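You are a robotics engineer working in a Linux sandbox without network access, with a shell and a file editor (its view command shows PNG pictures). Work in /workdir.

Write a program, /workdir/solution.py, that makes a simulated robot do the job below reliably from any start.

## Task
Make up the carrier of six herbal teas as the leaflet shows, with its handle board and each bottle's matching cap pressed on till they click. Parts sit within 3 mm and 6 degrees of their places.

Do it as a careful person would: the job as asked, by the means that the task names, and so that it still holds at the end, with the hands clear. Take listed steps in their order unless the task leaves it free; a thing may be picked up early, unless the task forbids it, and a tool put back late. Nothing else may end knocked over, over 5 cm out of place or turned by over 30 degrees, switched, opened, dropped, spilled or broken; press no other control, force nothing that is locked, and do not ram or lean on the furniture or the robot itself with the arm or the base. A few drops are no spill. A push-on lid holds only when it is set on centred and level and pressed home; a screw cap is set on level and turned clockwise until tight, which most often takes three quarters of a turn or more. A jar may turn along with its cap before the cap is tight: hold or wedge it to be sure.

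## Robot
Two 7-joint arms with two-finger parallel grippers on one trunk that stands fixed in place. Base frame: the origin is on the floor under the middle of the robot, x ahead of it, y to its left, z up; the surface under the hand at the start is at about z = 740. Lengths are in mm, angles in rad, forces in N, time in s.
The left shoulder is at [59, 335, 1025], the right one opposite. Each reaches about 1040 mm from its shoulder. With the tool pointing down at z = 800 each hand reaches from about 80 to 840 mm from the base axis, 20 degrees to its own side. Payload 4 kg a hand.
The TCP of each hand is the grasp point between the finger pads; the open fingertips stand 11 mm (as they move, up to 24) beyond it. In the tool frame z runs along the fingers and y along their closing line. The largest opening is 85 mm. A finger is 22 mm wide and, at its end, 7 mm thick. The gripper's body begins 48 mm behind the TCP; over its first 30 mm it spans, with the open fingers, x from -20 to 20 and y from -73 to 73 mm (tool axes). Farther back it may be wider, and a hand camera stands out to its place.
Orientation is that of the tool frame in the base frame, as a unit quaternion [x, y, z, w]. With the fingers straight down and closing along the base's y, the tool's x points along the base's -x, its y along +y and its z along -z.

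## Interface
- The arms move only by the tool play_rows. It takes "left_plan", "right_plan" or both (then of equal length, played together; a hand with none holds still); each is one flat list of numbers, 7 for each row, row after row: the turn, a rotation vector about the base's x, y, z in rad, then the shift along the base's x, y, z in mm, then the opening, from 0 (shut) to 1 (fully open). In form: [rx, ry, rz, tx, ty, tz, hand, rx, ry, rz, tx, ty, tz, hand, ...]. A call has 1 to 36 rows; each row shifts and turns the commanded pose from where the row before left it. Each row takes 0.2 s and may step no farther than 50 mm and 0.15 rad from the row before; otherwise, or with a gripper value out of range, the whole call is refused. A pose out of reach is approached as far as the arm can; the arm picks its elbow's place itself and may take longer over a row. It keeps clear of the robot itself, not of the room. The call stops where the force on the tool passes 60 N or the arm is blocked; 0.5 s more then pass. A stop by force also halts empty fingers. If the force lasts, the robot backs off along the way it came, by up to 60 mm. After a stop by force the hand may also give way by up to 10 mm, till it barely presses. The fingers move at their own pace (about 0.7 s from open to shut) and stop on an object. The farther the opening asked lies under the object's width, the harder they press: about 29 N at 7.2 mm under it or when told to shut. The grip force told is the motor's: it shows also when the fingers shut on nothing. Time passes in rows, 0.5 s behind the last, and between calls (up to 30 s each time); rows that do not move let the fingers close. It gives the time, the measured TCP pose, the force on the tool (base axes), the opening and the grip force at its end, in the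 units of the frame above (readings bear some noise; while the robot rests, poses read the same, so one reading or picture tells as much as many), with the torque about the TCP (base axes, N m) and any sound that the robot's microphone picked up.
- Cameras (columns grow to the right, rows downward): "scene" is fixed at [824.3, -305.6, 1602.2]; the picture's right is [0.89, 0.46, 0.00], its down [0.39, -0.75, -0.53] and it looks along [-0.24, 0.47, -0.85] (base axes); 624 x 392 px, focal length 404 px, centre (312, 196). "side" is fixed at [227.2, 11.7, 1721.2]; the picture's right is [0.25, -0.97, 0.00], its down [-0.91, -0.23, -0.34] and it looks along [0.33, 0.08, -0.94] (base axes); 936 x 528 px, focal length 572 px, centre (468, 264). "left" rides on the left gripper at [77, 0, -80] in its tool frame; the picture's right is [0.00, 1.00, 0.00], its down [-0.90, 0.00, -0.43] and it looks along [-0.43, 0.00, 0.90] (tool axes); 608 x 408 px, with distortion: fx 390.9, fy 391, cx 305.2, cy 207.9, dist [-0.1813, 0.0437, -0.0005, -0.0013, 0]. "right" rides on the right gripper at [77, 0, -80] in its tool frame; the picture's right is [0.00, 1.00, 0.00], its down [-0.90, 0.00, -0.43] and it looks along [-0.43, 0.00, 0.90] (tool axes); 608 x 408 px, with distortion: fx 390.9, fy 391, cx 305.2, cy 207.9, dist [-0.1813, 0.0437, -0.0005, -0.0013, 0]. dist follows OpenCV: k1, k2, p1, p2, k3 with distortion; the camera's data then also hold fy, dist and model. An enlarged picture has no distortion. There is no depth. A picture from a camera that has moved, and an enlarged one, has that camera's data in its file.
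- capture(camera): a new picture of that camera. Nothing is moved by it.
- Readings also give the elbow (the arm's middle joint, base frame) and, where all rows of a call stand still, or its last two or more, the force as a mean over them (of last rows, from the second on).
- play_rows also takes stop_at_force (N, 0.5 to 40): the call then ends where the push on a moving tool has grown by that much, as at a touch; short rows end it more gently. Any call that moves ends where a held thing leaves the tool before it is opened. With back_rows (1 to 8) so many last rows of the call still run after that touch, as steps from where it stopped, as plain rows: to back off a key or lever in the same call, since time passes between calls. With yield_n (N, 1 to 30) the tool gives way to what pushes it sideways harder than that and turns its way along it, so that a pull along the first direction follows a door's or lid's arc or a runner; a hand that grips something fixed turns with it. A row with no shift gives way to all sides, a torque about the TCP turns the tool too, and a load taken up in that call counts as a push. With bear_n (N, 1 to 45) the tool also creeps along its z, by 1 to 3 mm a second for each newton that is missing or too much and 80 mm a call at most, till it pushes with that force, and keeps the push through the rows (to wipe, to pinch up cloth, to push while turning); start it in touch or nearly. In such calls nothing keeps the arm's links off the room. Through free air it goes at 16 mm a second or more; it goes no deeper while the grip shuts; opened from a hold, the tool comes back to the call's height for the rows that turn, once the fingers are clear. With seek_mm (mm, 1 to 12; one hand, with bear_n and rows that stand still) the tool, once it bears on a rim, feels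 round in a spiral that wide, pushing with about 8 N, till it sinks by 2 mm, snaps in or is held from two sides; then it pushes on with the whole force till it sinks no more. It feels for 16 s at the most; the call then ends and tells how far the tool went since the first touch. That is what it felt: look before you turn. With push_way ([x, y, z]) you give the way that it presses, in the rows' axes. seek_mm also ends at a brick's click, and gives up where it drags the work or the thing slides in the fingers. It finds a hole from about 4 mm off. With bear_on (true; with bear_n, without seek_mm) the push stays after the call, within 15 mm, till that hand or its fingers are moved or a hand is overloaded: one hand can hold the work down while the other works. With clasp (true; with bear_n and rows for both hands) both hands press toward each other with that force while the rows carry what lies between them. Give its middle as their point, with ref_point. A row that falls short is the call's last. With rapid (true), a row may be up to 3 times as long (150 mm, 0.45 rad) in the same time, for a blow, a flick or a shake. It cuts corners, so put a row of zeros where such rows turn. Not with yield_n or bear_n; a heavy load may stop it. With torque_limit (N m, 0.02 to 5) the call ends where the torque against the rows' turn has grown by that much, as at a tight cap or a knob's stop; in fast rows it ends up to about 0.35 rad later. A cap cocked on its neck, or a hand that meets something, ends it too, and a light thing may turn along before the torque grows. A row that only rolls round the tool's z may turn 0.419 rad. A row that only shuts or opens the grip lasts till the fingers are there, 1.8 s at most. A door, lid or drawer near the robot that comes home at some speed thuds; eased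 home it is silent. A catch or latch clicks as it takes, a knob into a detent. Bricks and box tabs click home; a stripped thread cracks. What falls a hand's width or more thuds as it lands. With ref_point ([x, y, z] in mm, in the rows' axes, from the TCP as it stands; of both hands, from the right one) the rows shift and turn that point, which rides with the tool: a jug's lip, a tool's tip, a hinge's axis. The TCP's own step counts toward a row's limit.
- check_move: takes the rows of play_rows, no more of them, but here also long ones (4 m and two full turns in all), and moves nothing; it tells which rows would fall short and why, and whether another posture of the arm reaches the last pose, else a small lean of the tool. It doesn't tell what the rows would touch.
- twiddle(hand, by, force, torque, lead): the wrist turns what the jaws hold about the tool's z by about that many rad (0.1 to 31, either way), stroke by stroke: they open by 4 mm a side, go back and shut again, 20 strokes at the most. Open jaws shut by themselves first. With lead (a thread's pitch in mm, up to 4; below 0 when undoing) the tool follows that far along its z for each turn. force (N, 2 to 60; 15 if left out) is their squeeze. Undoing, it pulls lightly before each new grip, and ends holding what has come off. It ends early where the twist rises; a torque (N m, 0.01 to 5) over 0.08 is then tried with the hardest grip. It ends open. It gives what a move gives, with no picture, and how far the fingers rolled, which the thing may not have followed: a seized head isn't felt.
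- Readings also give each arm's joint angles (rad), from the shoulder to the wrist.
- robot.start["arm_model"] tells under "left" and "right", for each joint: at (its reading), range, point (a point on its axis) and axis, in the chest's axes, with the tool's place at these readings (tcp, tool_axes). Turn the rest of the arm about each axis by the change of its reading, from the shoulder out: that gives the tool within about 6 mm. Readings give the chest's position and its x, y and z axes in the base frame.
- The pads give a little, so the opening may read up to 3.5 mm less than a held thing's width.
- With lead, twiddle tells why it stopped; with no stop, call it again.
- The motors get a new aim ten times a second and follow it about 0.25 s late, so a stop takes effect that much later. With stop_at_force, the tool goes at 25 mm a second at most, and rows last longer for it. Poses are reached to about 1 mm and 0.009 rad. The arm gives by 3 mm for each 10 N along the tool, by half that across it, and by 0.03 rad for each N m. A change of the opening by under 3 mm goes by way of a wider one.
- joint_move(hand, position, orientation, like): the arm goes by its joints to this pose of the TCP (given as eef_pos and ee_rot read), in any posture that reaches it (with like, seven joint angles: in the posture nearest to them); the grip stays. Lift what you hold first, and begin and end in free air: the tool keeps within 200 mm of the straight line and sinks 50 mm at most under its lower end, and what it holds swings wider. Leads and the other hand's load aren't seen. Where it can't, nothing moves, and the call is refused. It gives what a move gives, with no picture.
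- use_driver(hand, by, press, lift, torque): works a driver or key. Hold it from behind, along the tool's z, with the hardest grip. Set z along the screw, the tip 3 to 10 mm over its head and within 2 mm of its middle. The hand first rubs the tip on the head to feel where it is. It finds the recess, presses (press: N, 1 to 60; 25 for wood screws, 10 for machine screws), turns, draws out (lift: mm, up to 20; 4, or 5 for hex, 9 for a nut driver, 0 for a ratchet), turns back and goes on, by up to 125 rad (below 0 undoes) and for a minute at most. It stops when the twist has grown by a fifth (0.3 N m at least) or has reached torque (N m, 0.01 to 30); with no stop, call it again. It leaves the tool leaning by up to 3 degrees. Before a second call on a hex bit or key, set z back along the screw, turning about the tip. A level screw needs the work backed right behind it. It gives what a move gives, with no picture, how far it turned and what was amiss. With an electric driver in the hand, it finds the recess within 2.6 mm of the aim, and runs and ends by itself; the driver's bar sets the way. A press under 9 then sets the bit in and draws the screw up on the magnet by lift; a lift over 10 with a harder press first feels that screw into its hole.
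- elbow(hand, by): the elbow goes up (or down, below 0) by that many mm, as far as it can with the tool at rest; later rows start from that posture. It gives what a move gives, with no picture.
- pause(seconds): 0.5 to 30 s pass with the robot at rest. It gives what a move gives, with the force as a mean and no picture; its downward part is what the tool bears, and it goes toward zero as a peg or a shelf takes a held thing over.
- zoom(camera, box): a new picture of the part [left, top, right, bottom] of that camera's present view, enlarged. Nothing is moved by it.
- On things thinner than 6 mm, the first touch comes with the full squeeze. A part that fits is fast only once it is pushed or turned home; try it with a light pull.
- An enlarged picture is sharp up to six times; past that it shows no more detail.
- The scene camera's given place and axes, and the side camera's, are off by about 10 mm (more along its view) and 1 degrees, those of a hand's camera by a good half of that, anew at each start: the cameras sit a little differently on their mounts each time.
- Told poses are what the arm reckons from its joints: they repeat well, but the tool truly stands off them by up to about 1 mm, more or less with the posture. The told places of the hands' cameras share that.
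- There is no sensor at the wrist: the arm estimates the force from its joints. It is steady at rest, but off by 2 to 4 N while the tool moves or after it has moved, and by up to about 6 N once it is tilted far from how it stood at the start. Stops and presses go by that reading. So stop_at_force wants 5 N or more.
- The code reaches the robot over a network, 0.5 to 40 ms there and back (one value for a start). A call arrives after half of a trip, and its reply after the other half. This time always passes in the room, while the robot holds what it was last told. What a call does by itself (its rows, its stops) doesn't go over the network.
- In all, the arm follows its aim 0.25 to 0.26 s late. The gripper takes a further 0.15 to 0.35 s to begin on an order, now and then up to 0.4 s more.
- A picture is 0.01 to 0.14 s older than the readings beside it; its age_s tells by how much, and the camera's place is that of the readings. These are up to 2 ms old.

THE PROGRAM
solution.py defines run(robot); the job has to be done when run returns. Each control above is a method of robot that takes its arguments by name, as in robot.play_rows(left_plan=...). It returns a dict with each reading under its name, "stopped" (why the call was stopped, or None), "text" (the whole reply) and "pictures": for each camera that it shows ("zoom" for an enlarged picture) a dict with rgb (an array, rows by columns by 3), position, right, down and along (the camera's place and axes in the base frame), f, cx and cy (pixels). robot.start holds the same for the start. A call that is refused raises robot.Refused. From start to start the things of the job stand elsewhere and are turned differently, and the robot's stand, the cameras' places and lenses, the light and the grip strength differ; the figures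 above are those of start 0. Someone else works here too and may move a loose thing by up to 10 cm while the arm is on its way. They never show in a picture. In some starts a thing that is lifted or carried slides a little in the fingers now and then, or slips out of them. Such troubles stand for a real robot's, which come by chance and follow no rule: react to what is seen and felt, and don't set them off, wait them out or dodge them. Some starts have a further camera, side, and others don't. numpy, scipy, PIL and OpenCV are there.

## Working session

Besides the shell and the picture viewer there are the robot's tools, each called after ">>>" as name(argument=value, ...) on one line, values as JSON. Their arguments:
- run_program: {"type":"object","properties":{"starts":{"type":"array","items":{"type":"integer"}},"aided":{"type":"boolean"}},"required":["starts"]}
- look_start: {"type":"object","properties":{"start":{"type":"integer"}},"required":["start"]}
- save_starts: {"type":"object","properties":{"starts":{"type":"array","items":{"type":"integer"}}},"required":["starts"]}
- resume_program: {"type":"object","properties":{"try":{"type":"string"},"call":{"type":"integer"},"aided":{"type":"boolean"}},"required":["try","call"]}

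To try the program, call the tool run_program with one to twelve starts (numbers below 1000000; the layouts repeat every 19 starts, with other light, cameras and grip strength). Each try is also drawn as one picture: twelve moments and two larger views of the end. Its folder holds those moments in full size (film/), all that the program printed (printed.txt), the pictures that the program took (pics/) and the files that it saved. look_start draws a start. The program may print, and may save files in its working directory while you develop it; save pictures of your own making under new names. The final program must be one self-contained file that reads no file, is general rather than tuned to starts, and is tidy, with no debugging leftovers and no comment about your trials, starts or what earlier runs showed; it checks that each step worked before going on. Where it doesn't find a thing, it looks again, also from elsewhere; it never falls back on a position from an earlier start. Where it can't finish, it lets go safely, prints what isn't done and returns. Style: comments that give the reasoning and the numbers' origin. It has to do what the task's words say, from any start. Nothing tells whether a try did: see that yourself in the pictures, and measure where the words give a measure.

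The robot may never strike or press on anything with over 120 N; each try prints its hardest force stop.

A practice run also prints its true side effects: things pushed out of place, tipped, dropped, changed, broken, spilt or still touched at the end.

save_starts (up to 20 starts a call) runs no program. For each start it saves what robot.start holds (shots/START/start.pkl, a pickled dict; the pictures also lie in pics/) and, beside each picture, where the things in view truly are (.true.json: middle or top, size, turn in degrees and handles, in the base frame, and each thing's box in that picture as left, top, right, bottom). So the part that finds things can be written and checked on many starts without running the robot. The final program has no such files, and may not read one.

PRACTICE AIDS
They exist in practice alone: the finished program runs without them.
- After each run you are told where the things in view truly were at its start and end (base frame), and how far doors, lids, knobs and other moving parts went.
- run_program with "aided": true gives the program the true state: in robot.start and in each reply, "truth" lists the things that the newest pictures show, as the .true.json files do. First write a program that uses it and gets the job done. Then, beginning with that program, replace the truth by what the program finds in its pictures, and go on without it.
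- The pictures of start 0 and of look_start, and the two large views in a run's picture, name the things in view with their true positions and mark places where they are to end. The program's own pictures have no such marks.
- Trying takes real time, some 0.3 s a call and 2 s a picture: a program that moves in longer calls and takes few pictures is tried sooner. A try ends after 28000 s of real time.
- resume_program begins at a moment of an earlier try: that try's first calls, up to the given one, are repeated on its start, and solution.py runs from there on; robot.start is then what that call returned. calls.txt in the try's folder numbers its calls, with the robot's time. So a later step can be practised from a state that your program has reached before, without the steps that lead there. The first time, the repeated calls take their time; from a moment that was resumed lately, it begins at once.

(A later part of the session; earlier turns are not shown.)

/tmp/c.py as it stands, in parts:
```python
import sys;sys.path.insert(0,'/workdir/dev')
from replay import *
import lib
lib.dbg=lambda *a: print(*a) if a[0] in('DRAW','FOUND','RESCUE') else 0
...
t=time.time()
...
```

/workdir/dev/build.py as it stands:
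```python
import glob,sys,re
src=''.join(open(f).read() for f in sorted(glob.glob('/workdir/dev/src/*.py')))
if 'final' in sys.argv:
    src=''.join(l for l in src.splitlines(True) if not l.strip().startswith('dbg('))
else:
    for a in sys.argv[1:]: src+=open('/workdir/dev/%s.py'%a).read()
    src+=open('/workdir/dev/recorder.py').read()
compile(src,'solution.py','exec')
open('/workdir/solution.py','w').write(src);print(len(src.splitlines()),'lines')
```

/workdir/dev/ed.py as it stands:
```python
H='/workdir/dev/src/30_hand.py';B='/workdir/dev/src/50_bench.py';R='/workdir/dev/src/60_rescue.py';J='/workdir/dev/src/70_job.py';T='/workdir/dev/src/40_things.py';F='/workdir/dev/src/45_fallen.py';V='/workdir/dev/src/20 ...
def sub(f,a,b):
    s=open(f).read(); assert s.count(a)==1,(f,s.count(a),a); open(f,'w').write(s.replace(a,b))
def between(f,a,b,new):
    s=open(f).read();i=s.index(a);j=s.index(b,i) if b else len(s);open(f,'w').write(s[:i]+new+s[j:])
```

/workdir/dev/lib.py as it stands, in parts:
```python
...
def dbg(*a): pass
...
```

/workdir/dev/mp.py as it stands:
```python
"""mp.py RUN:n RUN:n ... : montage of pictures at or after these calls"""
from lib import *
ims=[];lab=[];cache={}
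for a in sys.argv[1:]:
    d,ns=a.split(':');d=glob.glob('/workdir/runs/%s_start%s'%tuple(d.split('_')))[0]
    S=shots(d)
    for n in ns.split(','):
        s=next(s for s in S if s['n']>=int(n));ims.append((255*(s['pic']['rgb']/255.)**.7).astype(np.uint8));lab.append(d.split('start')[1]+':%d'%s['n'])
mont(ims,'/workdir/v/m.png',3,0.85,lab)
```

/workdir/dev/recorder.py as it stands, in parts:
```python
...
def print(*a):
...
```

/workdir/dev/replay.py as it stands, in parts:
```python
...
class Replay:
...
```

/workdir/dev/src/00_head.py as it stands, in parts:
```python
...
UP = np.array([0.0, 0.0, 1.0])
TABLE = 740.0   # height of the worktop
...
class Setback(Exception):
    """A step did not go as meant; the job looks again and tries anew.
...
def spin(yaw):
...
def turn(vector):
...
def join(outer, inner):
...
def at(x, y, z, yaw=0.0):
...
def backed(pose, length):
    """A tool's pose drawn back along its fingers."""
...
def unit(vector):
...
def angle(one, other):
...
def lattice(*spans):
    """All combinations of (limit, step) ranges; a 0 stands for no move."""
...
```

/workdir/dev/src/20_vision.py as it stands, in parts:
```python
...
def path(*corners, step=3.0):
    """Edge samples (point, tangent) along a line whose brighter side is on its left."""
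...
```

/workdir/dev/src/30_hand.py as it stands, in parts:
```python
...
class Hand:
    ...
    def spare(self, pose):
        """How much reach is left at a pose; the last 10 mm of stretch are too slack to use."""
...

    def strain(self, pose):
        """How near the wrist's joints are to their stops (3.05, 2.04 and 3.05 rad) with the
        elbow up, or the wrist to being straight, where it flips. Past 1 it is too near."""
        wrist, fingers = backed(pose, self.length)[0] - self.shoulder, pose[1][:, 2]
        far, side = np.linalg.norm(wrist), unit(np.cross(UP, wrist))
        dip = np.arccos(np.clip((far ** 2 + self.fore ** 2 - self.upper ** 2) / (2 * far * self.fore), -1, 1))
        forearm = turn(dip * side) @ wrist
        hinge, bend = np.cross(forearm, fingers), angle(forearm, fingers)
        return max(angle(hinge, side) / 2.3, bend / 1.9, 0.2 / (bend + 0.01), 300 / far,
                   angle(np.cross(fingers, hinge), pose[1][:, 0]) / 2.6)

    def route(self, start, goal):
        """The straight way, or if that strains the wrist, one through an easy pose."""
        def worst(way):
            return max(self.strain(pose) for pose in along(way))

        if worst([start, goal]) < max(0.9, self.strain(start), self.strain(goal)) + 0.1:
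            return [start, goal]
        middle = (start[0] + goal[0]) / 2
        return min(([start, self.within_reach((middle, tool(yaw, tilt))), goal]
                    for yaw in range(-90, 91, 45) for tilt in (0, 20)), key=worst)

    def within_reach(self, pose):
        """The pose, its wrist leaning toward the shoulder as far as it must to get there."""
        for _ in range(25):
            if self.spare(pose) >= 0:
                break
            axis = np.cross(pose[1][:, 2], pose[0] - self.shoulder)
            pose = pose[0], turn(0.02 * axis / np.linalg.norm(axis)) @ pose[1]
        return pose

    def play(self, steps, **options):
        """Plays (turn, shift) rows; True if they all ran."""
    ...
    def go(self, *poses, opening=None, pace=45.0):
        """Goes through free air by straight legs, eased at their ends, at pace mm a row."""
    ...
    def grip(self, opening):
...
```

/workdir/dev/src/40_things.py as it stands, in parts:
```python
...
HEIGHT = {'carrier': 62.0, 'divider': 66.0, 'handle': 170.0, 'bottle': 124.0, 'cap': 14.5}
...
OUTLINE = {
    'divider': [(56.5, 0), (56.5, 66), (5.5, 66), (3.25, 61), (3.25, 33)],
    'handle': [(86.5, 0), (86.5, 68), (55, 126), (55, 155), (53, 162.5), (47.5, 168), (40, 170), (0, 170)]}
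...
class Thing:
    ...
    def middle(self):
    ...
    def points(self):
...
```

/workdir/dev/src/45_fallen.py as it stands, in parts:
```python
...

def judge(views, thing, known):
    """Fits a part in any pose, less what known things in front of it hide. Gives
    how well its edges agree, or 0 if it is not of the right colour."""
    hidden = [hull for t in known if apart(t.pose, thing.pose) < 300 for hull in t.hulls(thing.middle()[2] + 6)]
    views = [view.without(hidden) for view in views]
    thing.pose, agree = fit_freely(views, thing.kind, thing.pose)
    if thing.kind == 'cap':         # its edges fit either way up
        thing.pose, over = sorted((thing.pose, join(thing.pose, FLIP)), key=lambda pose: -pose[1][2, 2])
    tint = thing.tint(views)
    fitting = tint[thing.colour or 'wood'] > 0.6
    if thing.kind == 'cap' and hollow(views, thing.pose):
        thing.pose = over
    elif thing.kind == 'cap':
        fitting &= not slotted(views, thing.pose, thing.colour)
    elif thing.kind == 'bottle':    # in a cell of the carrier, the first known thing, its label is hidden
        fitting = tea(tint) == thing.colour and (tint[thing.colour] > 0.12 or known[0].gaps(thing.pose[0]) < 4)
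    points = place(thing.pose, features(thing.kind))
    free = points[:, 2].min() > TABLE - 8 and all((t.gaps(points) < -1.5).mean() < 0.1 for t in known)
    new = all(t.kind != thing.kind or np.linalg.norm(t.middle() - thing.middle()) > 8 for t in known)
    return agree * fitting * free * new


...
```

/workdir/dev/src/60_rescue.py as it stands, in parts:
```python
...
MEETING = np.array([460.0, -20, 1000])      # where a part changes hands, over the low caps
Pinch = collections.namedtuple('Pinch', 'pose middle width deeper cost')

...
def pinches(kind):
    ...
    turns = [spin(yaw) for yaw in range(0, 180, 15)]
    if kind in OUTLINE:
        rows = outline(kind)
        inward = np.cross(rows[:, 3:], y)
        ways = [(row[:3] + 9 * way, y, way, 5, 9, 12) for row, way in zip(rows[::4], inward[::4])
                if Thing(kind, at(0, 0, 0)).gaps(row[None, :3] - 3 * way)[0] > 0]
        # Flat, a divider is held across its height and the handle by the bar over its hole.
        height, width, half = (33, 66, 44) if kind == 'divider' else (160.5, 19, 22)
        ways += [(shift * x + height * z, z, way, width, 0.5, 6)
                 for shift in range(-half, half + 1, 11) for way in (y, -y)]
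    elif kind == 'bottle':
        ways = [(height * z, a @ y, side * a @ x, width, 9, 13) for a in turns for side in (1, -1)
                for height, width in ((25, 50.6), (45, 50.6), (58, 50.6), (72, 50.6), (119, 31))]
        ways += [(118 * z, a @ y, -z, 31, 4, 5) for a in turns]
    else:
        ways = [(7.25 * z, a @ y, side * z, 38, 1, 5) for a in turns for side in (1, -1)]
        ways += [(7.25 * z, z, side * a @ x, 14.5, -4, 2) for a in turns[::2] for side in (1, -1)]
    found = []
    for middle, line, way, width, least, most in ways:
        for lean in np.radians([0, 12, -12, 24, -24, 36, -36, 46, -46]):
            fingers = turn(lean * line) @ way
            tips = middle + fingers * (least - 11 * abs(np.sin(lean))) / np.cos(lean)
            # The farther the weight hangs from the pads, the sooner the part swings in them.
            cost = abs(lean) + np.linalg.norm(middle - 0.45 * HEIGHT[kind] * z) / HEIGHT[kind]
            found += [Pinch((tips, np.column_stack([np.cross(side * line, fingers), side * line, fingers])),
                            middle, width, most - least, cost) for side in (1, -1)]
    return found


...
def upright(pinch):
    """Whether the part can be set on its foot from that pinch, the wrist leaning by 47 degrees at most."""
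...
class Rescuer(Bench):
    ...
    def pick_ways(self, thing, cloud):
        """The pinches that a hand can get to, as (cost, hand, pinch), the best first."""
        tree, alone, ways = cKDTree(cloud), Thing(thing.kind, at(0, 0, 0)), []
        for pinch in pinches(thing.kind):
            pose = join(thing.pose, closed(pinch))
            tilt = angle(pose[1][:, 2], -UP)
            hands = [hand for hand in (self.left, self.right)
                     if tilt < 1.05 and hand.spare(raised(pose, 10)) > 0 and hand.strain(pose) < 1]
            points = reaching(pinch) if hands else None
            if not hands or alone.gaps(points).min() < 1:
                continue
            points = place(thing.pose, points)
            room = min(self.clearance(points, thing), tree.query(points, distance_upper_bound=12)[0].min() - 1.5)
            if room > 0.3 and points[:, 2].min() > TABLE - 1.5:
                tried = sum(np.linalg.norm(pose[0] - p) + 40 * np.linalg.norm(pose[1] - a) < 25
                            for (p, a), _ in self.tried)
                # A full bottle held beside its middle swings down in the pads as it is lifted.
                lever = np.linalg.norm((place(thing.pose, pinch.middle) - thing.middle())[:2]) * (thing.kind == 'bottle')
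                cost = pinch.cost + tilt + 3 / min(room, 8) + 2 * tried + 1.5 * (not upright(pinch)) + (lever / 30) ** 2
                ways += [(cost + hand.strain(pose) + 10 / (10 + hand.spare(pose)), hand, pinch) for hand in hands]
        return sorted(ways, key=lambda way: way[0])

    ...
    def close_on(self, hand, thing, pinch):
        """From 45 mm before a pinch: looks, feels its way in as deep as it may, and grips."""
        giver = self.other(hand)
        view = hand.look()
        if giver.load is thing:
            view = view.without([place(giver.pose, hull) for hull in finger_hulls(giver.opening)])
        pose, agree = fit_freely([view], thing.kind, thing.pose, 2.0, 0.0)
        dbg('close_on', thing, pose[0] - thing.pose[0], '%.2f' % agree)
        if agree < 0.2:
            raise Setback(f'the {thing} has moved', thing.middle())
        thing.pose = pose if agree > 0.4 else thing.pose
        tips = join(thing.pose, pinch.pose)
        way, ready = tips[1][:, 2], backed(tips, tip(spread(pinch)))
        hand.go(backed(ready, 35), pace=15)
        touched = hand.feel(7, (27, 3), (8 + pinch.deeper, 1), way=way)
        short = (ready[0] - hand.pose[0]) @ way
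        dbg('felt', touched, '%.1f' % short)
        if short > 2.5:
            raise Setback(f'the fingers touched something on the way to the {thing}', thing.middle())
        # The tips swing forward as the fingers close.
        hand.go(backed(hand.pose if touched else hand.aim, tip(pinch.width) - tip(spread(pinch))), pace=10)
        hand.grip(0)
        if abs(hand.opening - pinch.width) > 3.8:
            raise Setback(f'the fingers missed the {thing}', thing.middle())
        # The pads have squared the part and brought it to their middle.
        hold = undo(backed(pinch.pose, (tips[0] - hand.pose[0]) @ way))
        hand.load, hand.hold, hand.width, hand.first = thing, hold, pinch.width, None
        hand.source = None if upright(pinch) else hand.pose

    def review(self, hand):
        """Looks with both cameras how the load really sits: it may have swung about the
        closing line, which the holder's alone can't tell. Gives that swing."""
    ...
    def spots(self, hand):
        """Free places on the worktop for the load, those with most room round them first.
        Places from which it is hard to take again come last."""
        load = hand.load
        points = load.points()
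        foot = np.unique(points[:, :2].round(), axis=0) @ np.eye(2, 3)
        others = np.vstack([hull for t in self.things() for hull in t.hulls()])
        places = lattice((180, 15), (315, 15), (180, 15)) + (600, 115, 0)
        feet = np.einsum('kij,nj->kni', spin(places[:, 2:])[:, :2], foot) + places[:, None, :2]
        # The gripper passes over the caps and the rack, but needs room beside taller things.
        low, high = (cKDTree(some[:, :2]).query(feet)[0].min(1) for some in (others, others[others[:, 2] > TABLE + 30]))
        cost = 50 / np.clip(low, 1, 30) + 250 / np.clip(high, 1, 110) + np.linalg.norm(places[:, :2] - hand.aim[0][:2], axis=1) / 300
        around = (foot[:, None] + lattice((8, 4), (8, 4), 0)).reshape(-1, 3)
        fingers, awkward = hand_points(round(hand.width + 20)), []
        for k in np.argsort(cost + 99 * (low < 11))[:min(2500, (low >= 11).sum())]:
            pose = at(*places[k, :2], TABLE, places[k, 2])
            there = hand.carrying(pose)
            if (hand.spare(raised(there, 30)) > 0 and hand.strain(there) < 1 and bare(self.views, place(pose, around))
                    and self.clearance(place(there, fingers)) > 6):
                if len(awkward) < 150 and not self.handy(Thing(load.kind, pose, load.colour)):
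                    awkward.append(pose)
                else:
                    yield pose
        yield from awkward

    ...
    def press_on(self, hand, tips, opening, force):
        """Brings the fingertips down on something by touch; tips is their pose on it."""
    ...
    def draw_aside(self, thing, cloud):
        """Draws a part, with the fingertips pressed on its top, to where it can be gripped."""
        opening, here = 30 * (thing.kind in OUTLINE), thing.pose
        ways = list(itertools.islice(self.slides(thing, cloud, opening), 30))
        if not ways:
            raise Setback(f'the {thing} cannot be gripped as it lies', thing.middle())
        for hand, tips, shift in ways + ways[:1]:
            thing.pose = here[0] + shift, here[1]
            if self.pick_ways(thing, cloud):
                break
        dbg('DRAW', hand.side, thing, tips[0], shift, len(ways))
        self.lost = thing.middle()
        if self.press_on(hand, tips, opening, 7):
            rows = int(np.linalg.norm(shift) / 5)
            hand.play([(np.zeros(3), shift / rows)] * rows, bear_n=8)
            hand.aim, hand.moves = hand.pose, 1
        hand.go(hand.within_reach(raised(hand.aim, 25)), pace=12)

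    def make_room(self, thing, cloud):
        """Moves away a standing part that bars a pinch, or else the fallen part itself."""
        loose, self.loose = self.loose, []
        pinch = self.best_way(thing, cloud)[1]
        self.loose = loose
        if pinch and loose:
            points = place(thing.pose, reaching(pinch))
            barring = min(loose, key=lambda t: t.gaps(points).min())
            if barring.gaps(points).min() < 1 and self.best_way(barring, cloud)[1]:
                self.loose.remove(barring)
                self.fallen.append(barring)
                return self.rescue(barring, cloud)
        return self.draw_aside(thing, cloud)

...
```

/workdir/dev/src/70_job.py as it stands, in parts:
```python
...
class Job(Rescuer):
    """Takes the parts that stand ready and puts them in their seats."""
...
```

```bash
cd /workdir/dev && cat > /tmp/e.py <<'E'
import sys;sys.path.insert(0,'/workdir/dev')
from ed import *
between(H,'    def strain(self','    def route(','''    def forearm(self, pose):
        """The forearm's direction at a pose, with the elbow up."""
        wrist = backed(pose, self.length)[0] - self.shoulder
        far = np.linalg.norm(wrist)
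        dip = np.arccos(np.clip((far ** 2 + self.fore ** 2 - self.upper ** 2) / (2 * far * self.fore), -1, 1))
        return turn(dip * unit(np.cross(UP, wrist))) @ wrist

    def strain(self, pose):
        """How near the wrist's joints are to their stops (3.05, 2.04 and 3.05 rad), or the
        wrist to the shoulder, or to being straight, where it flips. Past 1 it is too near."""
        forearm, fingers = self.forearm(pose), pose[1][:, 2]
        side = np.cross(UP, backed(pose, self.length)[0] - self.shoulder)
        hinge, bend = np.cross(forearm, fingers), angle(forearm, fingers)
        return max(angle(hinge, side) / 2.3, bend / 1.9, 0.2 / (bend + 0.01), 300 / np.linalg.norm(forearm),
                   angle(np.cross(fingers, hinge), pose[1][:, 0]) / 2.6)

''')
sub(H,"            if self.spare(pose) >= 0:\n                break","            if self.spare(pose) >= 0 and angle(self.forearm(pose), pose[1][:, 2]) < 1.95:\n                break")
# deeper flat pinches, finer leans
sub(R,"ways += [(shift * x + height * z, z, way, width, 0.5, 6)","ways += [(shift * x + height * z, z, way, width, 0.5, 11)")
sub(R,"        for lean in np.radians([0, 12, -12, 24, -24, 36, -36, 46, -46]):","        for lean in np.radians([0, 12, -12, 24, -24, 36, -36, 46, -46] + [4, -4, 8, -8] * (least < 1)):")
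sub(R,'''                cost = pinch.cost + tilt + 3 / min(room, 8) + 2 * tried + 1.5 * (not upright(pinch)) + (lever / 30) ** 2
''','''                # Where the worktop stops the fingers, leaning pads hold a board by their corners only.
                shallow = 10 * tilt * (thing.kind in OUTLINE and points[:, 2].min() < TABLE + 5)
                cost = (pinch.cost + tilt + 3 / min(room, 8) + 2 * tried + 1.5 * (not upright(pinch))
                        + (lever / 30) ** 2 + shallow)
''')
sub(R,'''        if short > 2.5:
''','''        if short > min(2.5, 1.0 + pinch.least):
''')
sub(R,"'pose middle width deeper cost'","'pose middle width least deeper cost'")
sub(R,"middle, width, most - least, cost)","middle, width, least, most - least, cost)")
sub(R,"short > min(2.5, 1.0 + pinch.least)","short > (1.0 if 0 < pinch.least < 1 else 2.5)")
sub(R,'''        hand.grip(0)
        if abs(hand.opening - pinch.width) > 3.8:
            raise Setback(f'the fingers missed the {thing}', thing.middle())
''','''        hand.grip(0)
        for back in (5, 3) if pinch.width == 5 else ():
            if hand.opening > pinch.width + 3:      # the pads hold what it leans on too: a shallower grip
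                dbg('SHALLOWER', hand.opening)
                hand.grip(hand.opening + 4)
                hand.go(backed(hand.aim, back), pace=10)
                hand.grip(0)
        if abs(hand.opening - pinch.width) > 3.8:
            raise Setback(f'the fingers missed the {thing}', thing.middle())
''')
between(R,"        for hand, tips, shift in ways + ways[:1]:","    def make_room",'''
        def cost(way):
            thing.pose = here[0] + way[2], here[1]
            if thing.kind in OUTLINE and abs(here[1][2, 1]) > 0.9:
                thing.pose = laid_flat(thing)
            return min([cost for cost, *_ in self.pick_ways(thing, cloud)[:1]], default=99)

        hand, tips, shift = ways[np.argmin([cost(way) + rank / 30 for rank, way in enumerate(ways)])]
        thing.pose = here[0] + shift, here[1]
        dbg('DRAW', hand.side, thing, tips[0], shift, len(ways))
        self.lost = thing.middle()
        if self.press_on(hand, tips, opening, 7):
            rows = int(np.linalg.norm(shift) / 5)
            hand.play([(np.zeros(3), shift / rows)] * rows, bear_n=8)
        hand.play([(np.zeros(3), 6 * UP)] * 4)
        hand.aim, hand.moves = hand.pose, 1     # the tool has crept to keep its push

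''')
sub(F,'def judge(views, thing, known):','''def laid_flat(board):
    """A board's pose flat on the worktop, under where its middle is."""
    normal = board.pose[1][:, 1] * np.sign(board.pose[1][2, 1])
    axes = turn(np.cross(normal, UP) / np.sinc(angle(normal, UP) / np.pi)) @ board.pose[1]
    return np.r_[board.middle()[:2], TABLE + 2.5] - axes[:, 2] * HEIGHT[board.kind] / 2, axes


def judge(views, thing, known):''')
sub(F,'''    tint = thing.tint(views)
''','''    x, _, z = thing.middle()
    if thing.kind in OUTLINE and z < TABLE + 4.5 and abs(thing.pose[1][2, 1]) > 0.985:
        thing.pose = laid_flat(thing)
    if x > 790 and z > TABLE + 28:      # a picture on the leaflet, whose foot is at x = 795 or beyond
        return 0
    tint = thing.tint(views)
''')
sub(R,"places = lattice((180, 15), (315, 15), (180, 15)) + (600, 115, 0)","places = lattice((165, 15), (315, 15), (180, 15)) + (585, 115, 0)")
E
python /tmp/e.py; python /tmp/c.py; cat > /tmp/d.py <<'E'
import sys;sys.path.insert(0,'/workdir/dev')
from replay import *
import lib
r=Replay('/workdir/runs/016_start54',1);j=lib.Job(r)
j.carrier=Thing('carrier',at(616,119,740,6));j.rack=Thing('rack',at(749,-75,744));j.dot=1
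for x,y,yaw in((764.8,80.4,2),(774,103,39),(761,107.7,0),(751,139,0),(805,127,36),(758,65,90),(746,17.3,0)):
    ax=spin(yaw)@turn((np.radians(94),0,0));th=Thing('divider',(np.array([x,y,741.5])-33*ax[:,2],ax));th.pose=laid_flat(th);j.fallen=[th]
    t=time.time();W=j.pick_ways(th,np.array([[900.,0,800]]))
    print(x,y,yaw,len(W),[('%.1f'%c,h.side,p.middle[0],'%.0f'%np.degrees(angle(join(th.pose,p.pose)[1][:,2],-UP))) for c,h,p in W[:2]],'%.2f'%(time.time()-t))
E
python /tmp/d.py
```

```text
DRAW left divider [ 758.5     4.8   749.15] [ 45.  45.   0.] 30
12.345086336135864
764.8 80.4 2 49 [('3.6', 'left', np.float64(-44.0), '0'), ('3.7', 'left', np.float64(-33.0), '0')] 0.38
774 103 39 35 [('5.1', 'left', np.float64(-22.0), '8'), ('5.1', 'left', np.float64(-11.0), '8')] 0.33
761 107.7 0 53 [('3.4', 'left', np.float64(-33.0), '0'), ('3.4', 'left', np.float64(-22.0), '0')] 0.35
751 139 0 50 [('3.1', 'left', np.float64(-11.0), '0'), ('3.1', 'left', np.float64(-22.0), '0')] 0.44
805 127 36 47 [('5.6', 'left', np.float64(-44.0), '8'), ('5.7', 'left', np.float64(-44.0), '8')] 0.35
758 65 90 26 [('9.9', 'left', np.float64(44.0), '24'), ('10.3', 'left', np.float64(44.0), '24')] 0.36
746 17.3 0 0 [] 0.33
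```

```bash
cd /workdir && for d in runs/016_*; do echo $d $(stat -c '%w' $d/log.txt | cut -c12-19) $(stat -c '%y' $d/log.txt | cut -c12-19) $(tail -1 $d/log.txt | cut -c1-8) $(ls $d | tr '\n' ' ' | cut -c1-60); done; stat -c '%y' solution.py; rm -rf runs/00[1-9]_*/rec.pkl.bak; head -3 runs/016_start50/calls.txt
```

```text
runs/016_start50 22:02:24 22:15:29 [300] PR calls.txt film film.png log.txt pics printed.txt rec.pkl sol
runs/016_start51 22:02:23 22:13:03 [242] PR calls.txt film film.png log.txt pics printed.txt rec.pkl sol
runs/016_start52 22:02:23 22:30:07 [643] PR calls.txt film film.png log.txt pics printed.txt rec.pkl sol
runs/016_start53 22:01:32 22:22:22 [519] PR calls.txt film film.png log.txt pics printed.txt rec.pkl sol
runs/016_start54 22:01:33 22:27:41 [585] PR calls.txt film film.png log.txt pics printed.txt rec.pkl sol
runs/016_start55 22:01:33 22:22:08 [515] PR calls.txt film film.png log.txt pics printed.txt rec.pkl sol
runs/016_start56 22:02:22 22:13:38 [254] PR calls.txt film film.png log.txt pics printed.txt rec.pkl sol
runs/016_start57 22:01:32 22:20:40 [470] PR calls.txt film film.png log.txt pics printed.txt rec.pkl sol
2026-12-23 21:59:05.189661183 +0000
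1 3.2 s play_rows
2 3.2 s capture
3 6.4 s play_rows
```

```bash
cd /workdir
python dev/build.py drop boards
```

```text
2022 lines
```

>>> run_program(starts=[52,54,57,58,59,60,61,62,63,64], aided=true)

```text
start 52: the program ran to its end; ended at 1051 s after 642 calls; force stops 0; side effects: none; picture: runs/017_start52/film.png
truly, at the start (base frame, mm): wooden bottle carrier middle [685.0, 113.0, 771.0], turned -87.0 degrees; short divider middle [749.0, -35.0, 777.0], turned 0.0 degrees; short divider middle [749.0, -75.0, 777.0], turned 0.0 degrees; yellow tea bottle middle [412.0, 182.0, 802.0], turned -24.0 degrees; yellow tea bottle middle [718.0, 412.0, 802.0], turned 33.0 degrees; red tea bottle middle [710.0, 326.0, 802.0], turned 34.0 degrees; red tea bottle middle [618.0, 388.0, 802.0], turned 6.0 degrees; green tea bottle middle [543.0, 168.0, 802.0], turned 34.0 degrees; green tea bottle middle [517.0, 298.0, 802.0], turned -6.0 degrees; handle board middle [749.0, -115.0, 829.0], turned 0.0 degrees; yellow bottle cap middle [571.0, 76.0, 747.0], turned 57.0 degrees; yellow bottle cap middle [416.0, -120.0, 747.0], turned 63.0 degrees; red bottle cap middle [414.0, -39.0, 747.0], turned 68.0 degrees; red bottle cap middle [501.0, -80.0, 747.0], turned 65.0 degrees; green bottle cap middle [637.0, -187.0, 747.0], turned 108.0 degrees; green bottle cap middle [636.0, -68.0, 747.0], turned 70.0 degrees
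truly, at the end (base frame, mm): wooden bottle carrier middle [685.0, 113.0, 771.0], turned -87.0 degrees; short divider middle [687.0, 83.0, 781.0], turned 3.0 degrees; short divider middle [683.0, 142.0, 781.0], turned 3.0 degrees; yellow tea bottle middle [412.0, 182.0, 802.0], turned -24.0 degrees; yellow tea bottle middle [718.0, 412.0, 802.0], turned 33.0 degrees; red tea bottle middle [710.0, 326.0, 802.0], turned 34.0 degrees; red tea bottle middle [618.0, 388.0, 802.0], turned 6.0 degrees; green tea bottle middle [543.0, 168.0, 802.0], turned 34.0 degrees; green tea bottle middle [517.0, 298.0, 802.0], turned -6.0 degrees; handle board middle [685.0, 113.0, 833.0], turned -87.0 degrees; yellow bottle cap middle [571.0, 76.0, 747.0], turned 57.0 degrees; yellow bottle cap middle [416.0, -120.0, 747.0], turned 63.0 degrees; red bottle cap middle [414.0, -39.0, 747.0], turned 68.0 degrees; red bottle cap middle [501.0, -80.0, 747.0], turned 65.0 degrees; green bottle cap middle [637.0, -187.0, 747.0], turned 108.0 degrees; green bottle cap middle [636.0, -68.0, 747.0], turned 70.0 degrees
boards in

start 54: the program ran to its end; ended at 767 s after 464 calls; force stops 0; side effects: cr handle is still touched; picture: runs/017_start54/film.png
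truly, at the start (base frame, mm): wooden bottle carrier middle [616.0, 119.0, 771.0], turned -84.0 degrees; short divider middle [749.0, -35.0, 777.0], turned 0.0 degrees; short divider middle [749.0, -75.0, 777.0], turned 0.0 degrees; yellow tea bottle middle [538.0, 296.0, 802.0], turned -17.0 degrees; yellow tea bottle middle [737.0, 383.0, 802.0], turned 26.0 degrees; red tea bottle middle [788.0, 241.0, 802.0], turned 10.0 degrees; red tea bottle middle [630.0, 386.0, 802.0], turned 6.0 degrees; green tea bottle middle [673.0, 293.0, 802.0], turned -3.0 degrees; green tea bottle middle [510.0, 385.0, 802.0], turned 11.0 degrees; handle board middle [749.0, -115.0, 829.0], turned 0.0 degrees; yellow bottle cap middle [482.0, 47.0, 747.0], turned 112.0 degrees; yellow bottle cap middle [475.0, -178.0, 747.0], turned 74.0 degrees; red bottle cap middle [385.0, -15.0, 747.0], turned 74.0 degrees; red bottle cap middle [520.0, -92.0, 747.0], turned 99.0 degrees; green bottle cap middle [707.0, -163.0, 747.0], turned 101.0 degrees; green bottle cap middle [482.0, -25.0, 747.0], turned 79.0 degrees
truly, at the end (base frame, mm): wooden bottle carrier middle [618.0, 120.0, 771.0], turned -85.0 degrees; short divider middle [616.0, 150.0, 781.0], turned 5.0 degrees; short divider middle [621.0, 90.0, 781.0], turned 5.0 degrees; yellow tea bottle middle [538.0, 296.0, 802.0], turned -17.0 degrees; yellow tea bottle middle [737.0, 383.0, 802.0], turned 26.0 degrees; red tea bottle middle [788.0, 241.0, 802.0], turned 10.0 degrees; red tea bottle middle [630.0, 386.0, 802.0], turned 6.0 degrees; green tea bottle middle [673.0, 293.0, 802.0], turned -3.0 degrees; green tea bottle middle [510.0, 385.0, 802.0], turned 11.0 degrees; handle board middle [469.0, 175.0, 841.0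], turned 98.0 degrees; yellow bottle cap middle [482.0, 47.0, 747.0], turned 112.0 degrees; yellow bottle cap middle [475.0, -178.0, 747.0], turned 74.0 degrees; red bottle cap middle [385.0, -15.0, 747.0], turned 74.0 degrees; red bottle cap middle [520.0, -92.0, 747.0], turned 99.0 degrees; green bottle cap middle [707.0, -163.0, 747.0], turned 101.0 degrees; green bottle cap middle [482.0, -25.0, 747.0], turned 79.0 degrees
Not done: 1 handle, 2 yellow bottle, 2 red bottle, 2 green bottle, 2 yellow cap, 2 red cap, 2 green cap

start 57: the program ran to its end; ended at 1251 s after 737 calls; force stops 0; side effects: none; picture: runs/017_start57/film.png
truly, at the start (base frame, mm): wooden bottle carrier middle [632.0, 126.0, 771.0], turned -95.0 degrees; short divider middle [749.0, -35.0, 777.0], turned 0.0 degrees; short divider middle [749.0, -75.0, 777.0], turned 0.0 degrees; yellow tea bottle middle [445.0, 190.0, 802.0], turned -4.0 degrees; yellow tea bottle middle [738.0, 405.0, 802.0], turned 34.0 degrees; red tea bottle middle [720.0, 289.0, 802.0], turned 9.0 degrees; red tea bottle middle [521.0, 288.0, 802.0], turned 50.0 degrees; green tea bottle middle [630.0, 303.0, 802.0], turned -11.0 degrees; green tea bottle middle [506.0, 373.0, 802.0], turned 14.0 degrees; handle board middle [749.0, -115.0, 829.0], turned 0.0 degrees; yellow bottle cap middle [575.0, -34.0, 747.0], turned 62.0 degrees; yellow bottle cap middle [444.0, -34.0, 747.0], turned 71.0 degrees; red bottle cap middle [503.0, -118.0, 747.0], turned 108.0 degrees; red bottle cap middle [514.0, -30.0, 747.0], turned 90.0 degrees; green bottle cap middle [626.0, -197.0, 747.0], turned 119.0 degrees; green bottle cap middle [599.0, -121.0, 747.0], turned 93.0 degrees
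truly, at the end (base frame, mm): wooden bottle carrier middle [632.0, 126.0, 771.0], turned -96.0 degrees; short divider middle [629.0, 96.0, 781.0], turned -5.0 degrees; short divider middle [635.0, 156.0, 781.0], turned -6.0 degrees; yellow tea bottle middle [445.0, 190.0, 802.0], turned -4.0 degrees; yellow tea bottle middle [738.0, 405.0, 802.0], turned 34.0 degrees; red tea bottle middle [720.0, 289.0, 802.0], turned 9.0 degrees; red tea bottle middle [521.0, 288.0, 802.0], turned 50.0 degrees; green tea bottle middle [630.0, 303.0, 802.0], turned -11.0 degrees; green tea bottle middle [506.0, 373.0, 802.0], turned 14.0 degrees; handle board middle [632.0, 126.0, 833.0], turned -95.0 degrees; yellow bottle cap middle [575.0, -34.0, 747.0], turned 62.0 degrees; yellow bottle cap middle [444.0, -34.0, 747.0], turned 71.0 degrees; red bottle cap middle [467.0, -88.0, 747.0], turned 131.0 degrees; red bottle cap middle [514.0, -30.0, 747.0], turned 90.0 degrees; green bottle cap middle [641.0, -192.0, 747.0], turned 131.0 degrees; green bottle cap middle [659.0, -108.0, 747.0], turned 65.0 degrees
boards in

start 58: the program ran to its end; ended at 1024 s after 602 calls; force stops 0; side effects: none; picture: runs/017_start58/film.png
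truly, at the start (base frame, mm): wooden bottle carrier middle [700.0, 107.0, 771.0], turned -82.0 degrees; short divider middle [749.0, -35.0, 777.0], turned 0.0 degrees; short divider middle [749.0, -75.0, 777.0], turned 0.0 degrees; yellow tea bottle middle [548.0, 185.0, 802.0], turned -64.0 degrees; yellow tea bottle middle [721.0, 387.0, 802.0], turned 47.0 degrees; red tea bottle middle [752.0, 296.0, 802.0], turned 30.0 degrees; red tea bottle middle [617.0, 420.0, 802.0], turned 1.0 degrees; green tea bottle middle [665.0, 280.0, 802.0], turned 4.0 degrees; green tea bottle middle [461.0, 270.0, 802.0], turned -7.0 degrees; handle board middle [749.0, -115.0, 829.0], turned 0.0 degrees; yellow bottle cap middle [577.0, 47.0, 747.0], turned 78.0 degrees; yellow bottle cap middle [503.0, -189.0, 747.0], turned 97.0 degrees; red bottle cap middle [526.0, -113.0, 747.0], turned 79.0 degrees; red bottle cap middle [404.0, 81.0, 747.0], turned 116.0 degrees; green bottle cap middle [666.0, -164.0, 747.0], turned 61.0 degrees; green bottle cap middle [492.0, -13.0, 747.0], turned 80.0 degrees
truly, at the end (base frame, mm): wooden bottle carrier middle [700.0, 107.0, 771.0], turned -82.0 degrees; short divider middle [704.0, 77.0, 781.0], turned -172.0 degrees; short divider middle [696.0, 137.0, 781.0], turned 7.0 degrees; yellow tea bottle middle [548.0, 185.0, 802.0], turned -64.0 degrees; yellow tea bottle middle [721.0, 387.0, 802.0], turned 47.0 degrees; red tea bottle middle [752.0, 296.0, 802.0], turned 30.0 degrees; red tea bottle middle [617.0, 420.0, 802.0], turned 1.0 degrees; green tea bottle middle [665.0, 280.0, 802.0], turned 4.0 degrees; green tea bottle middle [461.0, 270.0, 802.0], turned -7.0 degrees; handle board middle [700.0, 107.0, 833.0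], turned -83.0 degrees; yellow bottle cap middle [577.0, 47.0, 747.0], turned 78.0 degrees; yellow bottle cap middle [503.0, -189.0, 747.0], turned 97.0 degrees; red bottle cap middle [526.0, -113.0, 747.0], turned 79.0 degrees; red bottle cap middle [404.0, 81.0, 747.0], turned 116.0 degrees; green bottle cap middle [569.0, -215.0, 747.0], turned 86.0 degrees; green bottle cap middle [492.0, -13.0, 747.0], turned 80.0 degrees
boards in

start 59: the program ran to its end; ended at 806 s after 476 calls; force stops 0; side effects: none; picture: runs/017_start59/film.png
truly, at the start (base frame, mm): wooden bottle carrier middle [650.0, 115.0, 771.0], turned -83.0 degrees; short divider middle [749.0, -35.0, 777.0], turned 0.0 degrees; short divider middle [749.0, -75.0, 777.0], turned 0.0 degrees; yellow tea bottle middle [483.0, 254.0, 802.0], turned -5.0 degrees; yellow tea bottle middle [751.0, 410.0, 802.0], turned 55.0 degrees; red tea bottle middle [721.0, 323.0, 802.0], turned 9.0 degrees; red tea bottle middle [643.0, 386.0, 802.0], turned 6.0 degrees; green tea bottle middle [554.0, 278.0, 802.0], turned -5.0 degrees; green tea bottle middle [476.0, 330.0, 802.0], turned 0.0 degrees; handle board middle [749.0, -115.0, 829.0], turned 0.0 degrees; yellow bottle cap middle [600.0, -35.0, 747.0], turned 95.0 degrees; yellow bottle cap middle [435.0, -178.0, 747.0], turned 66.0 degrees; red bottle cap middle [410.0, -11.0, 747.0], turned 74.0 degrees; red bottle cap middle [505.0, 44.0, 747.0], turned 58.0 degrees; green bottle cap middle [552.0, -187.0, 747.0], turned 98.0 degrees; green bottle cap middle [474.0, -36.0, 747.0], turned 102.0 degrees
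truly, at the end (base frame, mm): wooden bottle carrier middle [649.0, 114.0, 771.0], turned -83.0 degrees; short divider middle [653.0, 85.0, 781.0], turned -173.0 degrees; short divider middle [645.0, 144.0, 781.0], turned 7.0 degrees; yellow tea bottle middle [483.0, 254.0, 802.0], turned -5.0 degrees; yellow tea bottle middle [751.0, 410.0, 802.0], turned 55.0 degrees; red tea bottle middle [721.0, 323.0, 802.0], turned 9.0 degrees; red tea bottle middle [643.0, 386.0, 802.0], turned 6.0 degrees; green tea bottle middle [554.0, 278.0, 802.0], turned -5.0 degrees; green tea bottle middle [476.0, 330.0, 802.0], turned 0.0 degrees; handle board middle [649.0, 114.0, 833.0], turned 97.0 degrees; yellow bottle cap middle [600.0, -35.0, 747.0], turned 95.0 degrees; yellow bottle cap middle [435.0, -178.0, 747.0], turned 66.0 degrees; red bottle cap middle [410.0, -11.0, 747.0], turned 74.0 degrees; red bottle cap middle [505.0, 44.0, 747.0], turned 58.0 degrees; green bottle cap middle [558.0, -189.0, 747.0], turned 97.0 degrees; green bottle cap middle [474.0, -36.0, 747.0], turned 102.0 degrees
boards in

start 60: the program ran to its end; ended at 522 s after 311 calls; force stops 0; side effects: none; picture: runs/017_start60/film.png
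truly, at the start (base frame, mm): wooden bottle carrier middle [671.0, 121.0, 771.0], turned -102.0 degrees; short divider middle [749.0, -35.0, 777.0], turned 0.0 degrees; short divider middle [749.0, -75.0, 777.0], turned 0.0 degrees; yellow tea bottle middle [460.0, 211.0, 802.0], turned -3.0 degrees; yellow tea bottle middle [804.0, 372.0, 802.0], turned 43.0 degrees; red tea bottle middle [710.0, 313.0, 802.0], turned 27.0 degrees; red tea bottle middle [609.0, 375.0, 802.0], turned -5.0 degrees; green tea bottle middle [535.0, 173.0, 802.0], turned 19.0 degrees; green tea bottle middle [538.0, 290.0, 802.0], turned 15.0 degrees; handle board middle [749.0, -115.0, 829.0], turned 0.0 degrees; yellow bottle cap middle [467.0, 59.0, 747.0], turned 115.0 degrees; yellow bottle cap middle [436.0, -117.0, 747.0], turned 91.0 degrees; red bottle cap middle [410.0, -50.0, 747.0], turned 52.0 degrees; red bottle cap middle [546.0, -23.0, 747.0], turned 91.0 degrees; green bottle cap middle [514.0, -181.0, 747.0], turned 124.0 degrees; green bottle cap middle [588.0, -136.0, 747.0], turned 92.0 degrees
truly, at the end (base frame, mm): wooden bottle carrier middle [671.0, 121.0, 771.0], turned -102.0 degrees; short divider middle [665.0, 91.0, 781.0], turned -11.0 degrees; short divider middle [677.0, 150.0, 781.0], turned -12.0 degrees; yellow tea bottle middle [460.0, 211.0, 802.0], turned -3.0 degrees; yellow tea bottle middle [804.0, 372.0, 802.0], turned 43.0 degrees; red tea bottle middle [710.0, 313.0, 802.0], turned 27.0 degrees; red tea bottle middle [609.0, 375.0, 802.0], turned -5.0 degrees; green tea bottle middle [535.0, 173.0, 802.0], turned 19.0 degrees; green tea bottle middle [538.0, 290.0, 802.0], turned 15.0 degrees; handle board middle [671.0, 121.0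, 833.0], turned 79.0 degrees; yellow bottle cap middle [467.0, 59.0, 747.0], turned 115.0 degrees; yellow bottle cap middle [436.0, -117.0, 747.0], turned 91.0 degrees; red bottle cap middle [410.0, -50.0, 747.0], turned 52.0 degrees; red bottle cap middle [546.0, -23.0, 747.0], turned 91.0 degrees; green bottle cap middle [514.0, -181.0, 747.0], turned 124.0 degrees; green bottle cap middle [588.0, -136.0, 747.0], turned 92.0 degrees
boards in

start 61: the program ran to its end; ended at 382 s after 233 calls; force stops 0; side effects: none; picture: runs/017_start61/film.png
truly, at the start (base frame, mm): wooden bottle carrier middle [631.0, 124.0, 771.0], turned -82.0 degrees; short divider middle [749.0, -35.0, 777.0], turned 0.0 degrees; short divider middle [749.0, -75.0, 777.0], turned 0.0 degrees; yellow tea bottle middle [470.0, 279.0, 802.0], turned -62.0 degrees; yellow tea bottle middle [727.0, 390.0, 802.0], turned 59.0 degrees; red tea bottle middle [703.0, 290.0, 802.0], turned 46.0 degrees; red tea bottle middle [642.0, 430.0, 802.0], turned 17.0 degrees; green tea bottle middle [571.0, 304.0, 802.0], turned 1.0 degrees; green tea bottle middle [450.0, 366.0, 802.0], turned -38.0 degrees; handle board middle [753.0, -115.0, 829.0], turned 0.0 degrees; yellow bottle cap middle [476.0, 48.0, 747.0], turned 77.0 degrees; yellow bottle cap middle [457.0, -190.0, 747.0], turned 105.0 degrees; red bottle cap middle [505.0, -89.0, 747.0], turned 97.0 degrees; red bottle cap middle [574.0, -27.0, 747.0], turned 73.0 degrees; green bottle cap middle [598.0, -167.0, 747.0], turned 81.0 degrees; green bottle cap middle [624.0, -105.0, 747.0], turned 79.0 degrees
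truly, at the end (base frame, mm): wooden bottle carrier middle [631.0, 124.0, 771.0], turned -82.0 degrees; short divider middle [627.0, 153.0, 781.0], turned 8.0 degrees; short divider middle [636.0, 94.0, 781.0], turned 8.0 degrees; yellow tea bottle middle [470.0, 279.0, 802.0], turned -62.0 degrees; yellow tea bottle middle [727.0, 390.0, 802.0], turned 59.0 degrees; red tea bottle middle [703.0, 290.0, 802.0], turned 46.0 degrees; red tea bottle middle [642.0, 430.0, 802.0], turned 17.0 degrees; green tea bottle middle [571.0, 304.0, 802.0], turned 1.0 degrees; green tea bottle middle [450.0, 366.0, 802.0], turned -38.0 degrees; handle board middle [631.0, 124.0, 833.0], turned 98.0 degrees; yellow bottle cap middle [476.0, 48.0, 747.0], turned 77.0 degrees; yellow bottle cap middle [457.0, -190.0, 747.0], turned 105.0 degrees; red bottle cap middle [505.0, -89.0, 747.0], turned 97.0 degrees; red bottle cap middle [574.0, -27.0, 747.0], turned 73.0 degrees; green bottle cap middle [596.0, -166.0, 747.0], turned 82.0 degrees; green bottle cap middle [624.0, -105.0, 747.0], turned 79.0 degrees
boards in

start 62: the program ran to its end; ended at 572 s after 323 calls; force stops 0; side effects: none; picture: runs/017_start62/film.png
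truly, at the start (base frame, mm): wooden bottle carrier middle [609.0, 115.0, 771.0], turned -101.0 degrees; short divider middle [749.0, -35.0, 777.0], turned 0.0 degrees; short divider middle [749.0, -75.0, 777.0], turned 0.0 degrees; yellow tea bottle middle [432.0, 223.0, 802.0], turned -28.0 degrees; yellow tea bottle middle [793.0, 385.0, 802.0], turned 47.0 degrees; red tea bottle middle [743.0, 226.0, 802.0], turned 40.0 degrees; red tea bottle middle [636.0, 423.0, 802.0], turned 20.0 degrees; green tea bottle middle [611.0, 275.0, 802.0], turned -21.0 degrees; green tea bottle middle [500.0, 324.0, 802.0], turned -30.0 degrees; handle board middle [749.0, -115.0, 829.0], turned 0.0 degrees; yellow bottle cap middle [483.0, 61.0, 747.0], turned 99.0 degrees; yellow bottle cap middle [449.0, -103.0, 747.0], turned 62.0 degrees; red bottle cap middle [599.0, -43.0, 747.0], turned 103.0 degrees; red bottle cap middle [448.0, -14.0, 747.0], turned 101.0 degrees; green bottle cap middle [515.0, -44.0, 747.0], turned 106.0 degrees; green bottle cap middle [608.0, -136.0, 747.0], turned 119.0 degrees
truly, at the end (base frame, mm): wooden bottle carrier middle [609.0, 115.0, 771.0], turned -101.0 degrees; short divider middle [767.0, -31.0, 756.0], turned 0.0 degrees; short divider middle [753.0, -74.0, 777.0], turned 0.0 degrees; yellow tea bottle middle [432.0, 223.0, 802.0], turned -28.0 degrees; yellow tea bottle middle [793.0, 385.0, 802.0], turned 47.0 degrees; red tea bottle middle [743.0, 226.0, 802.0], turned 40.0 degrees; red tea bottle middle [636.0, 423.0, 802.0], turned 20.0 degrees; green tea bottle middle [611.0, 275.0, 802.0], turned -21.0 degrees; green tea bottle middle [500.0, 324.0, 802.0], turned -30.0 degrees; handle board middle [624.0, -202.0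, 825.0], turned -14.0 degrees; yellow bottle cap middle [483.0, 61.0, 747.0], turned 99.0 degrees; yellow bottle cap middle [449.0, -103.0, 747.0], turned 62.0 degrees; red bottle cap middle [599.0, -43.0, 747.0], turned 103.0 degrees; red bottle cap middle [448.0, -14.0, 747.0], turned 101.0 degrees; green bottle cap middle [515.0, -44.0, 747.0], turned 106.0 degrees; green bottle cap middle [608.0, -136.0, 747.0], turned 119.0 degrees
Not done: 2 divider, 1 handle, 2 yellow bottle, 2 red bottle, 2 green bottle, 2 yellow cap, 2 red cap, 2 green cap

start 63: the program ran to its end; ended at 2687 s after 1579 calls; force stops 0; side effects: none; picture: runs/017_start63/film.png
truly, at the start (base frame, mm): wooden bottle carrier middle [685.0, 117.0, 771.0], turned -98.0 degrees; short divider middle [749.0, -35.0, 777.0], turned 0.0 degrees; short divider middle [749.0, -75.0, 777.0], turned 0.0 degrees; yellow tea bottle middle [452.0, 230.0, 802.0], turned -73.0 degrees; yellow tea bottle middle [725.0, 406.0, 802.0], turned 51.0 degrees; red tea bottle middle [723.0, 289.0, 802.0], turned 39.0 degrees; red tea bottle middle [629.0, 420.0, 802.0], turned 48.0 degrees; green tea bottle middle [549.0, 247.0, 802.0], turned -16.0 degrees; green tea bottle middle [470.0, 361.0, 802.0], turned -40.0 degrees; handle board middle [749.0, -115.0, 829.0], turned 0.0 degrees; yellow bottle cap middle [647.0, -39.0, 747.0], turned 97.0 degrees; yellow bottle cap middle [420.0, -42.0, 747.0], turned 111.0 degrees; red bottle cap middle [517.0, -115.0, 747.0], turned 74.0 degrees; red bottle cap middle [547.0, 25.0, 747.0], turned 89.0 degrees; green bottle cap middle [688.0, -196.0, 747.0], turned 95.0 degrees; green bottle cap middle [613.0, -144.0, 747.0],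 turned 126.0 degrees
truly, at the end (base frame, mm): wooden bottle carrier middle [685.0, 117.0, 771.0], turned -98.0 degrees; short divider middle [680.0, 88.0, 781.0], turned 172.0 degrees; short divider middle [688.0, 147.0, 781.0], turned -8.0 degrees; yellow tea bottle middle [452.0, 230.0, 802.0], turned -73.0 degrees; yellow tea bottle middle [725.0, 406.0, 802.0], turned 51.0 degrees; red tea bottle middle [723.0, 289.0, 802.0], turned 39.0 degrees; red tea bottle middle [629.0, 420.0, 802.0], turned 48.0 degrees; green tea bottle middle [549.0, 247.0, 802.0], turned -16.0 degrees; green tea bottle middle [470.0, 361.0, 802.0], turned -40.0 degrees; handle board middle [570.0, -78.0, 825.0], turned 165.0 degrees; yellow bottle cap middle [647.0, -39.0, 747.0], turned 97.0 degrees; yellow bottle cap middle [426.0, -81.0, 747.0], turned 115.0 degrees; red bottle cap middle [520.0, -121.0, 747.0], turned 72.0 degrees; red bottle cap middle [547.0, 25.0, 747.0], turned 89.0 degrees; green bottle cap middle [688.0, -196.0, 747.0], turned 95.0 degrees; green bottle cap middle [613.0, -144.0, 747.0], turned 126.0 degrees
Not done: 1 handle, 2 yellow bottle, 2 red bottle, 2 green bottle, 2 yellow cap, 2 red cap, 2 green cap

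start 64: the program ran to its end; ended at 518 s after 306 calls; force stops 0; side effects: none; picture: runs/017_start64/film.png
truly, at the start (base frame, mm): wooden bottle carrier middle [697.0, 129.0, 771.0], turned -83.0 degrees; short divider middle [749.0, -35.0, 777.0], turned 0.0 degrees; short divider middle [749.0, -75.0, 777.0], turned 0.0 degrees; yellow tea bottle middle [437.0, 212.0, 802.0], turned -59.0 degrees; yellow tea bottle middle [736.0, 391.0, 802.0], turned 37.0 degrees; red tea bottle middle [715.0, 305.0, 802.0], turned 41.0 degrees; red tea bottle middle [628.0, 425.0, 802.0], turned 4.0 degrees; green tea bottle middle [571.0, 285.0, 802.0], turned 15.0 degrees; green tea bottle middle [450.0, 358.0, 802.0], turned 11.0 degrees; handle board middle [749.0, -115.0, 829.0], turned 0.0 degrees; yellow bottle cap middle [495.0, 55.0, 747.0], turned 127.0 degrees; yellow bottle cap middle [480.0, -158.0, 747.0], turned 103.0 degrees; red bottle cap middle [407.0, -6.0, 747.0], turned 113.0 degrees; red bottle cap middle [501.0, -42.0, 747.0], turned 78.0 degrees; green bottle cap middle [591.0, -202.0, 747.0], turned 128.0 degrees; green bottle cap middle [591.0, -96.0, 747.0], turned 55.0 degrees
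truly, at the end (base frame, mm): wooden bottle carrier middle [698.0, 129.0, 771.0], turned -83.0 degrees; short divider middle [694.0, 160.0, 781.0], turned 8.0 degrees; short divider middle [701.0, 100.0, 781.0], turned 7.0 degrees; yellow tea bottle middle [437.0, 212.0, 802.0], turned -59.0 degrees; yellow tea bottle middle [736.0, 391.0, 802.0], turned 37.0 degrees; red tea bottle middle [715.0, 305.0, 802.0], turned 41.0 degrees; red tea bottle middle [628.0, 425.0, 802.0], turned 4.0 degrees; green tea bottle middle [571.0, 285.0, 802.0], turned 15.0 degrees; green tea bottle middle [450.0, 358.0, 802.0], turned 11.0 degrees; handle board middle [698.0, 129.0, 833.0], turned 97.0 degrees; yellow bottle cap middle [495.0, 55.0, 747.0], turned 127.0 degrees; yellow bottle cap middle [480.0, -158.0, 747.0], turned 103.0 degrees; red bottle cap middle [407.0, -6.0, 747.0], turned 113.0 degrees; red bottle cap middle [501.0, -42.0, 747.0], turned 78.0 degrees; green bottle cap middle [591.0, -202.0, 747.0], turned 128.0 degrees; green bottle cap middle [590.0, -96.0, 747.0], turned 54.0 degrees
boards in
```

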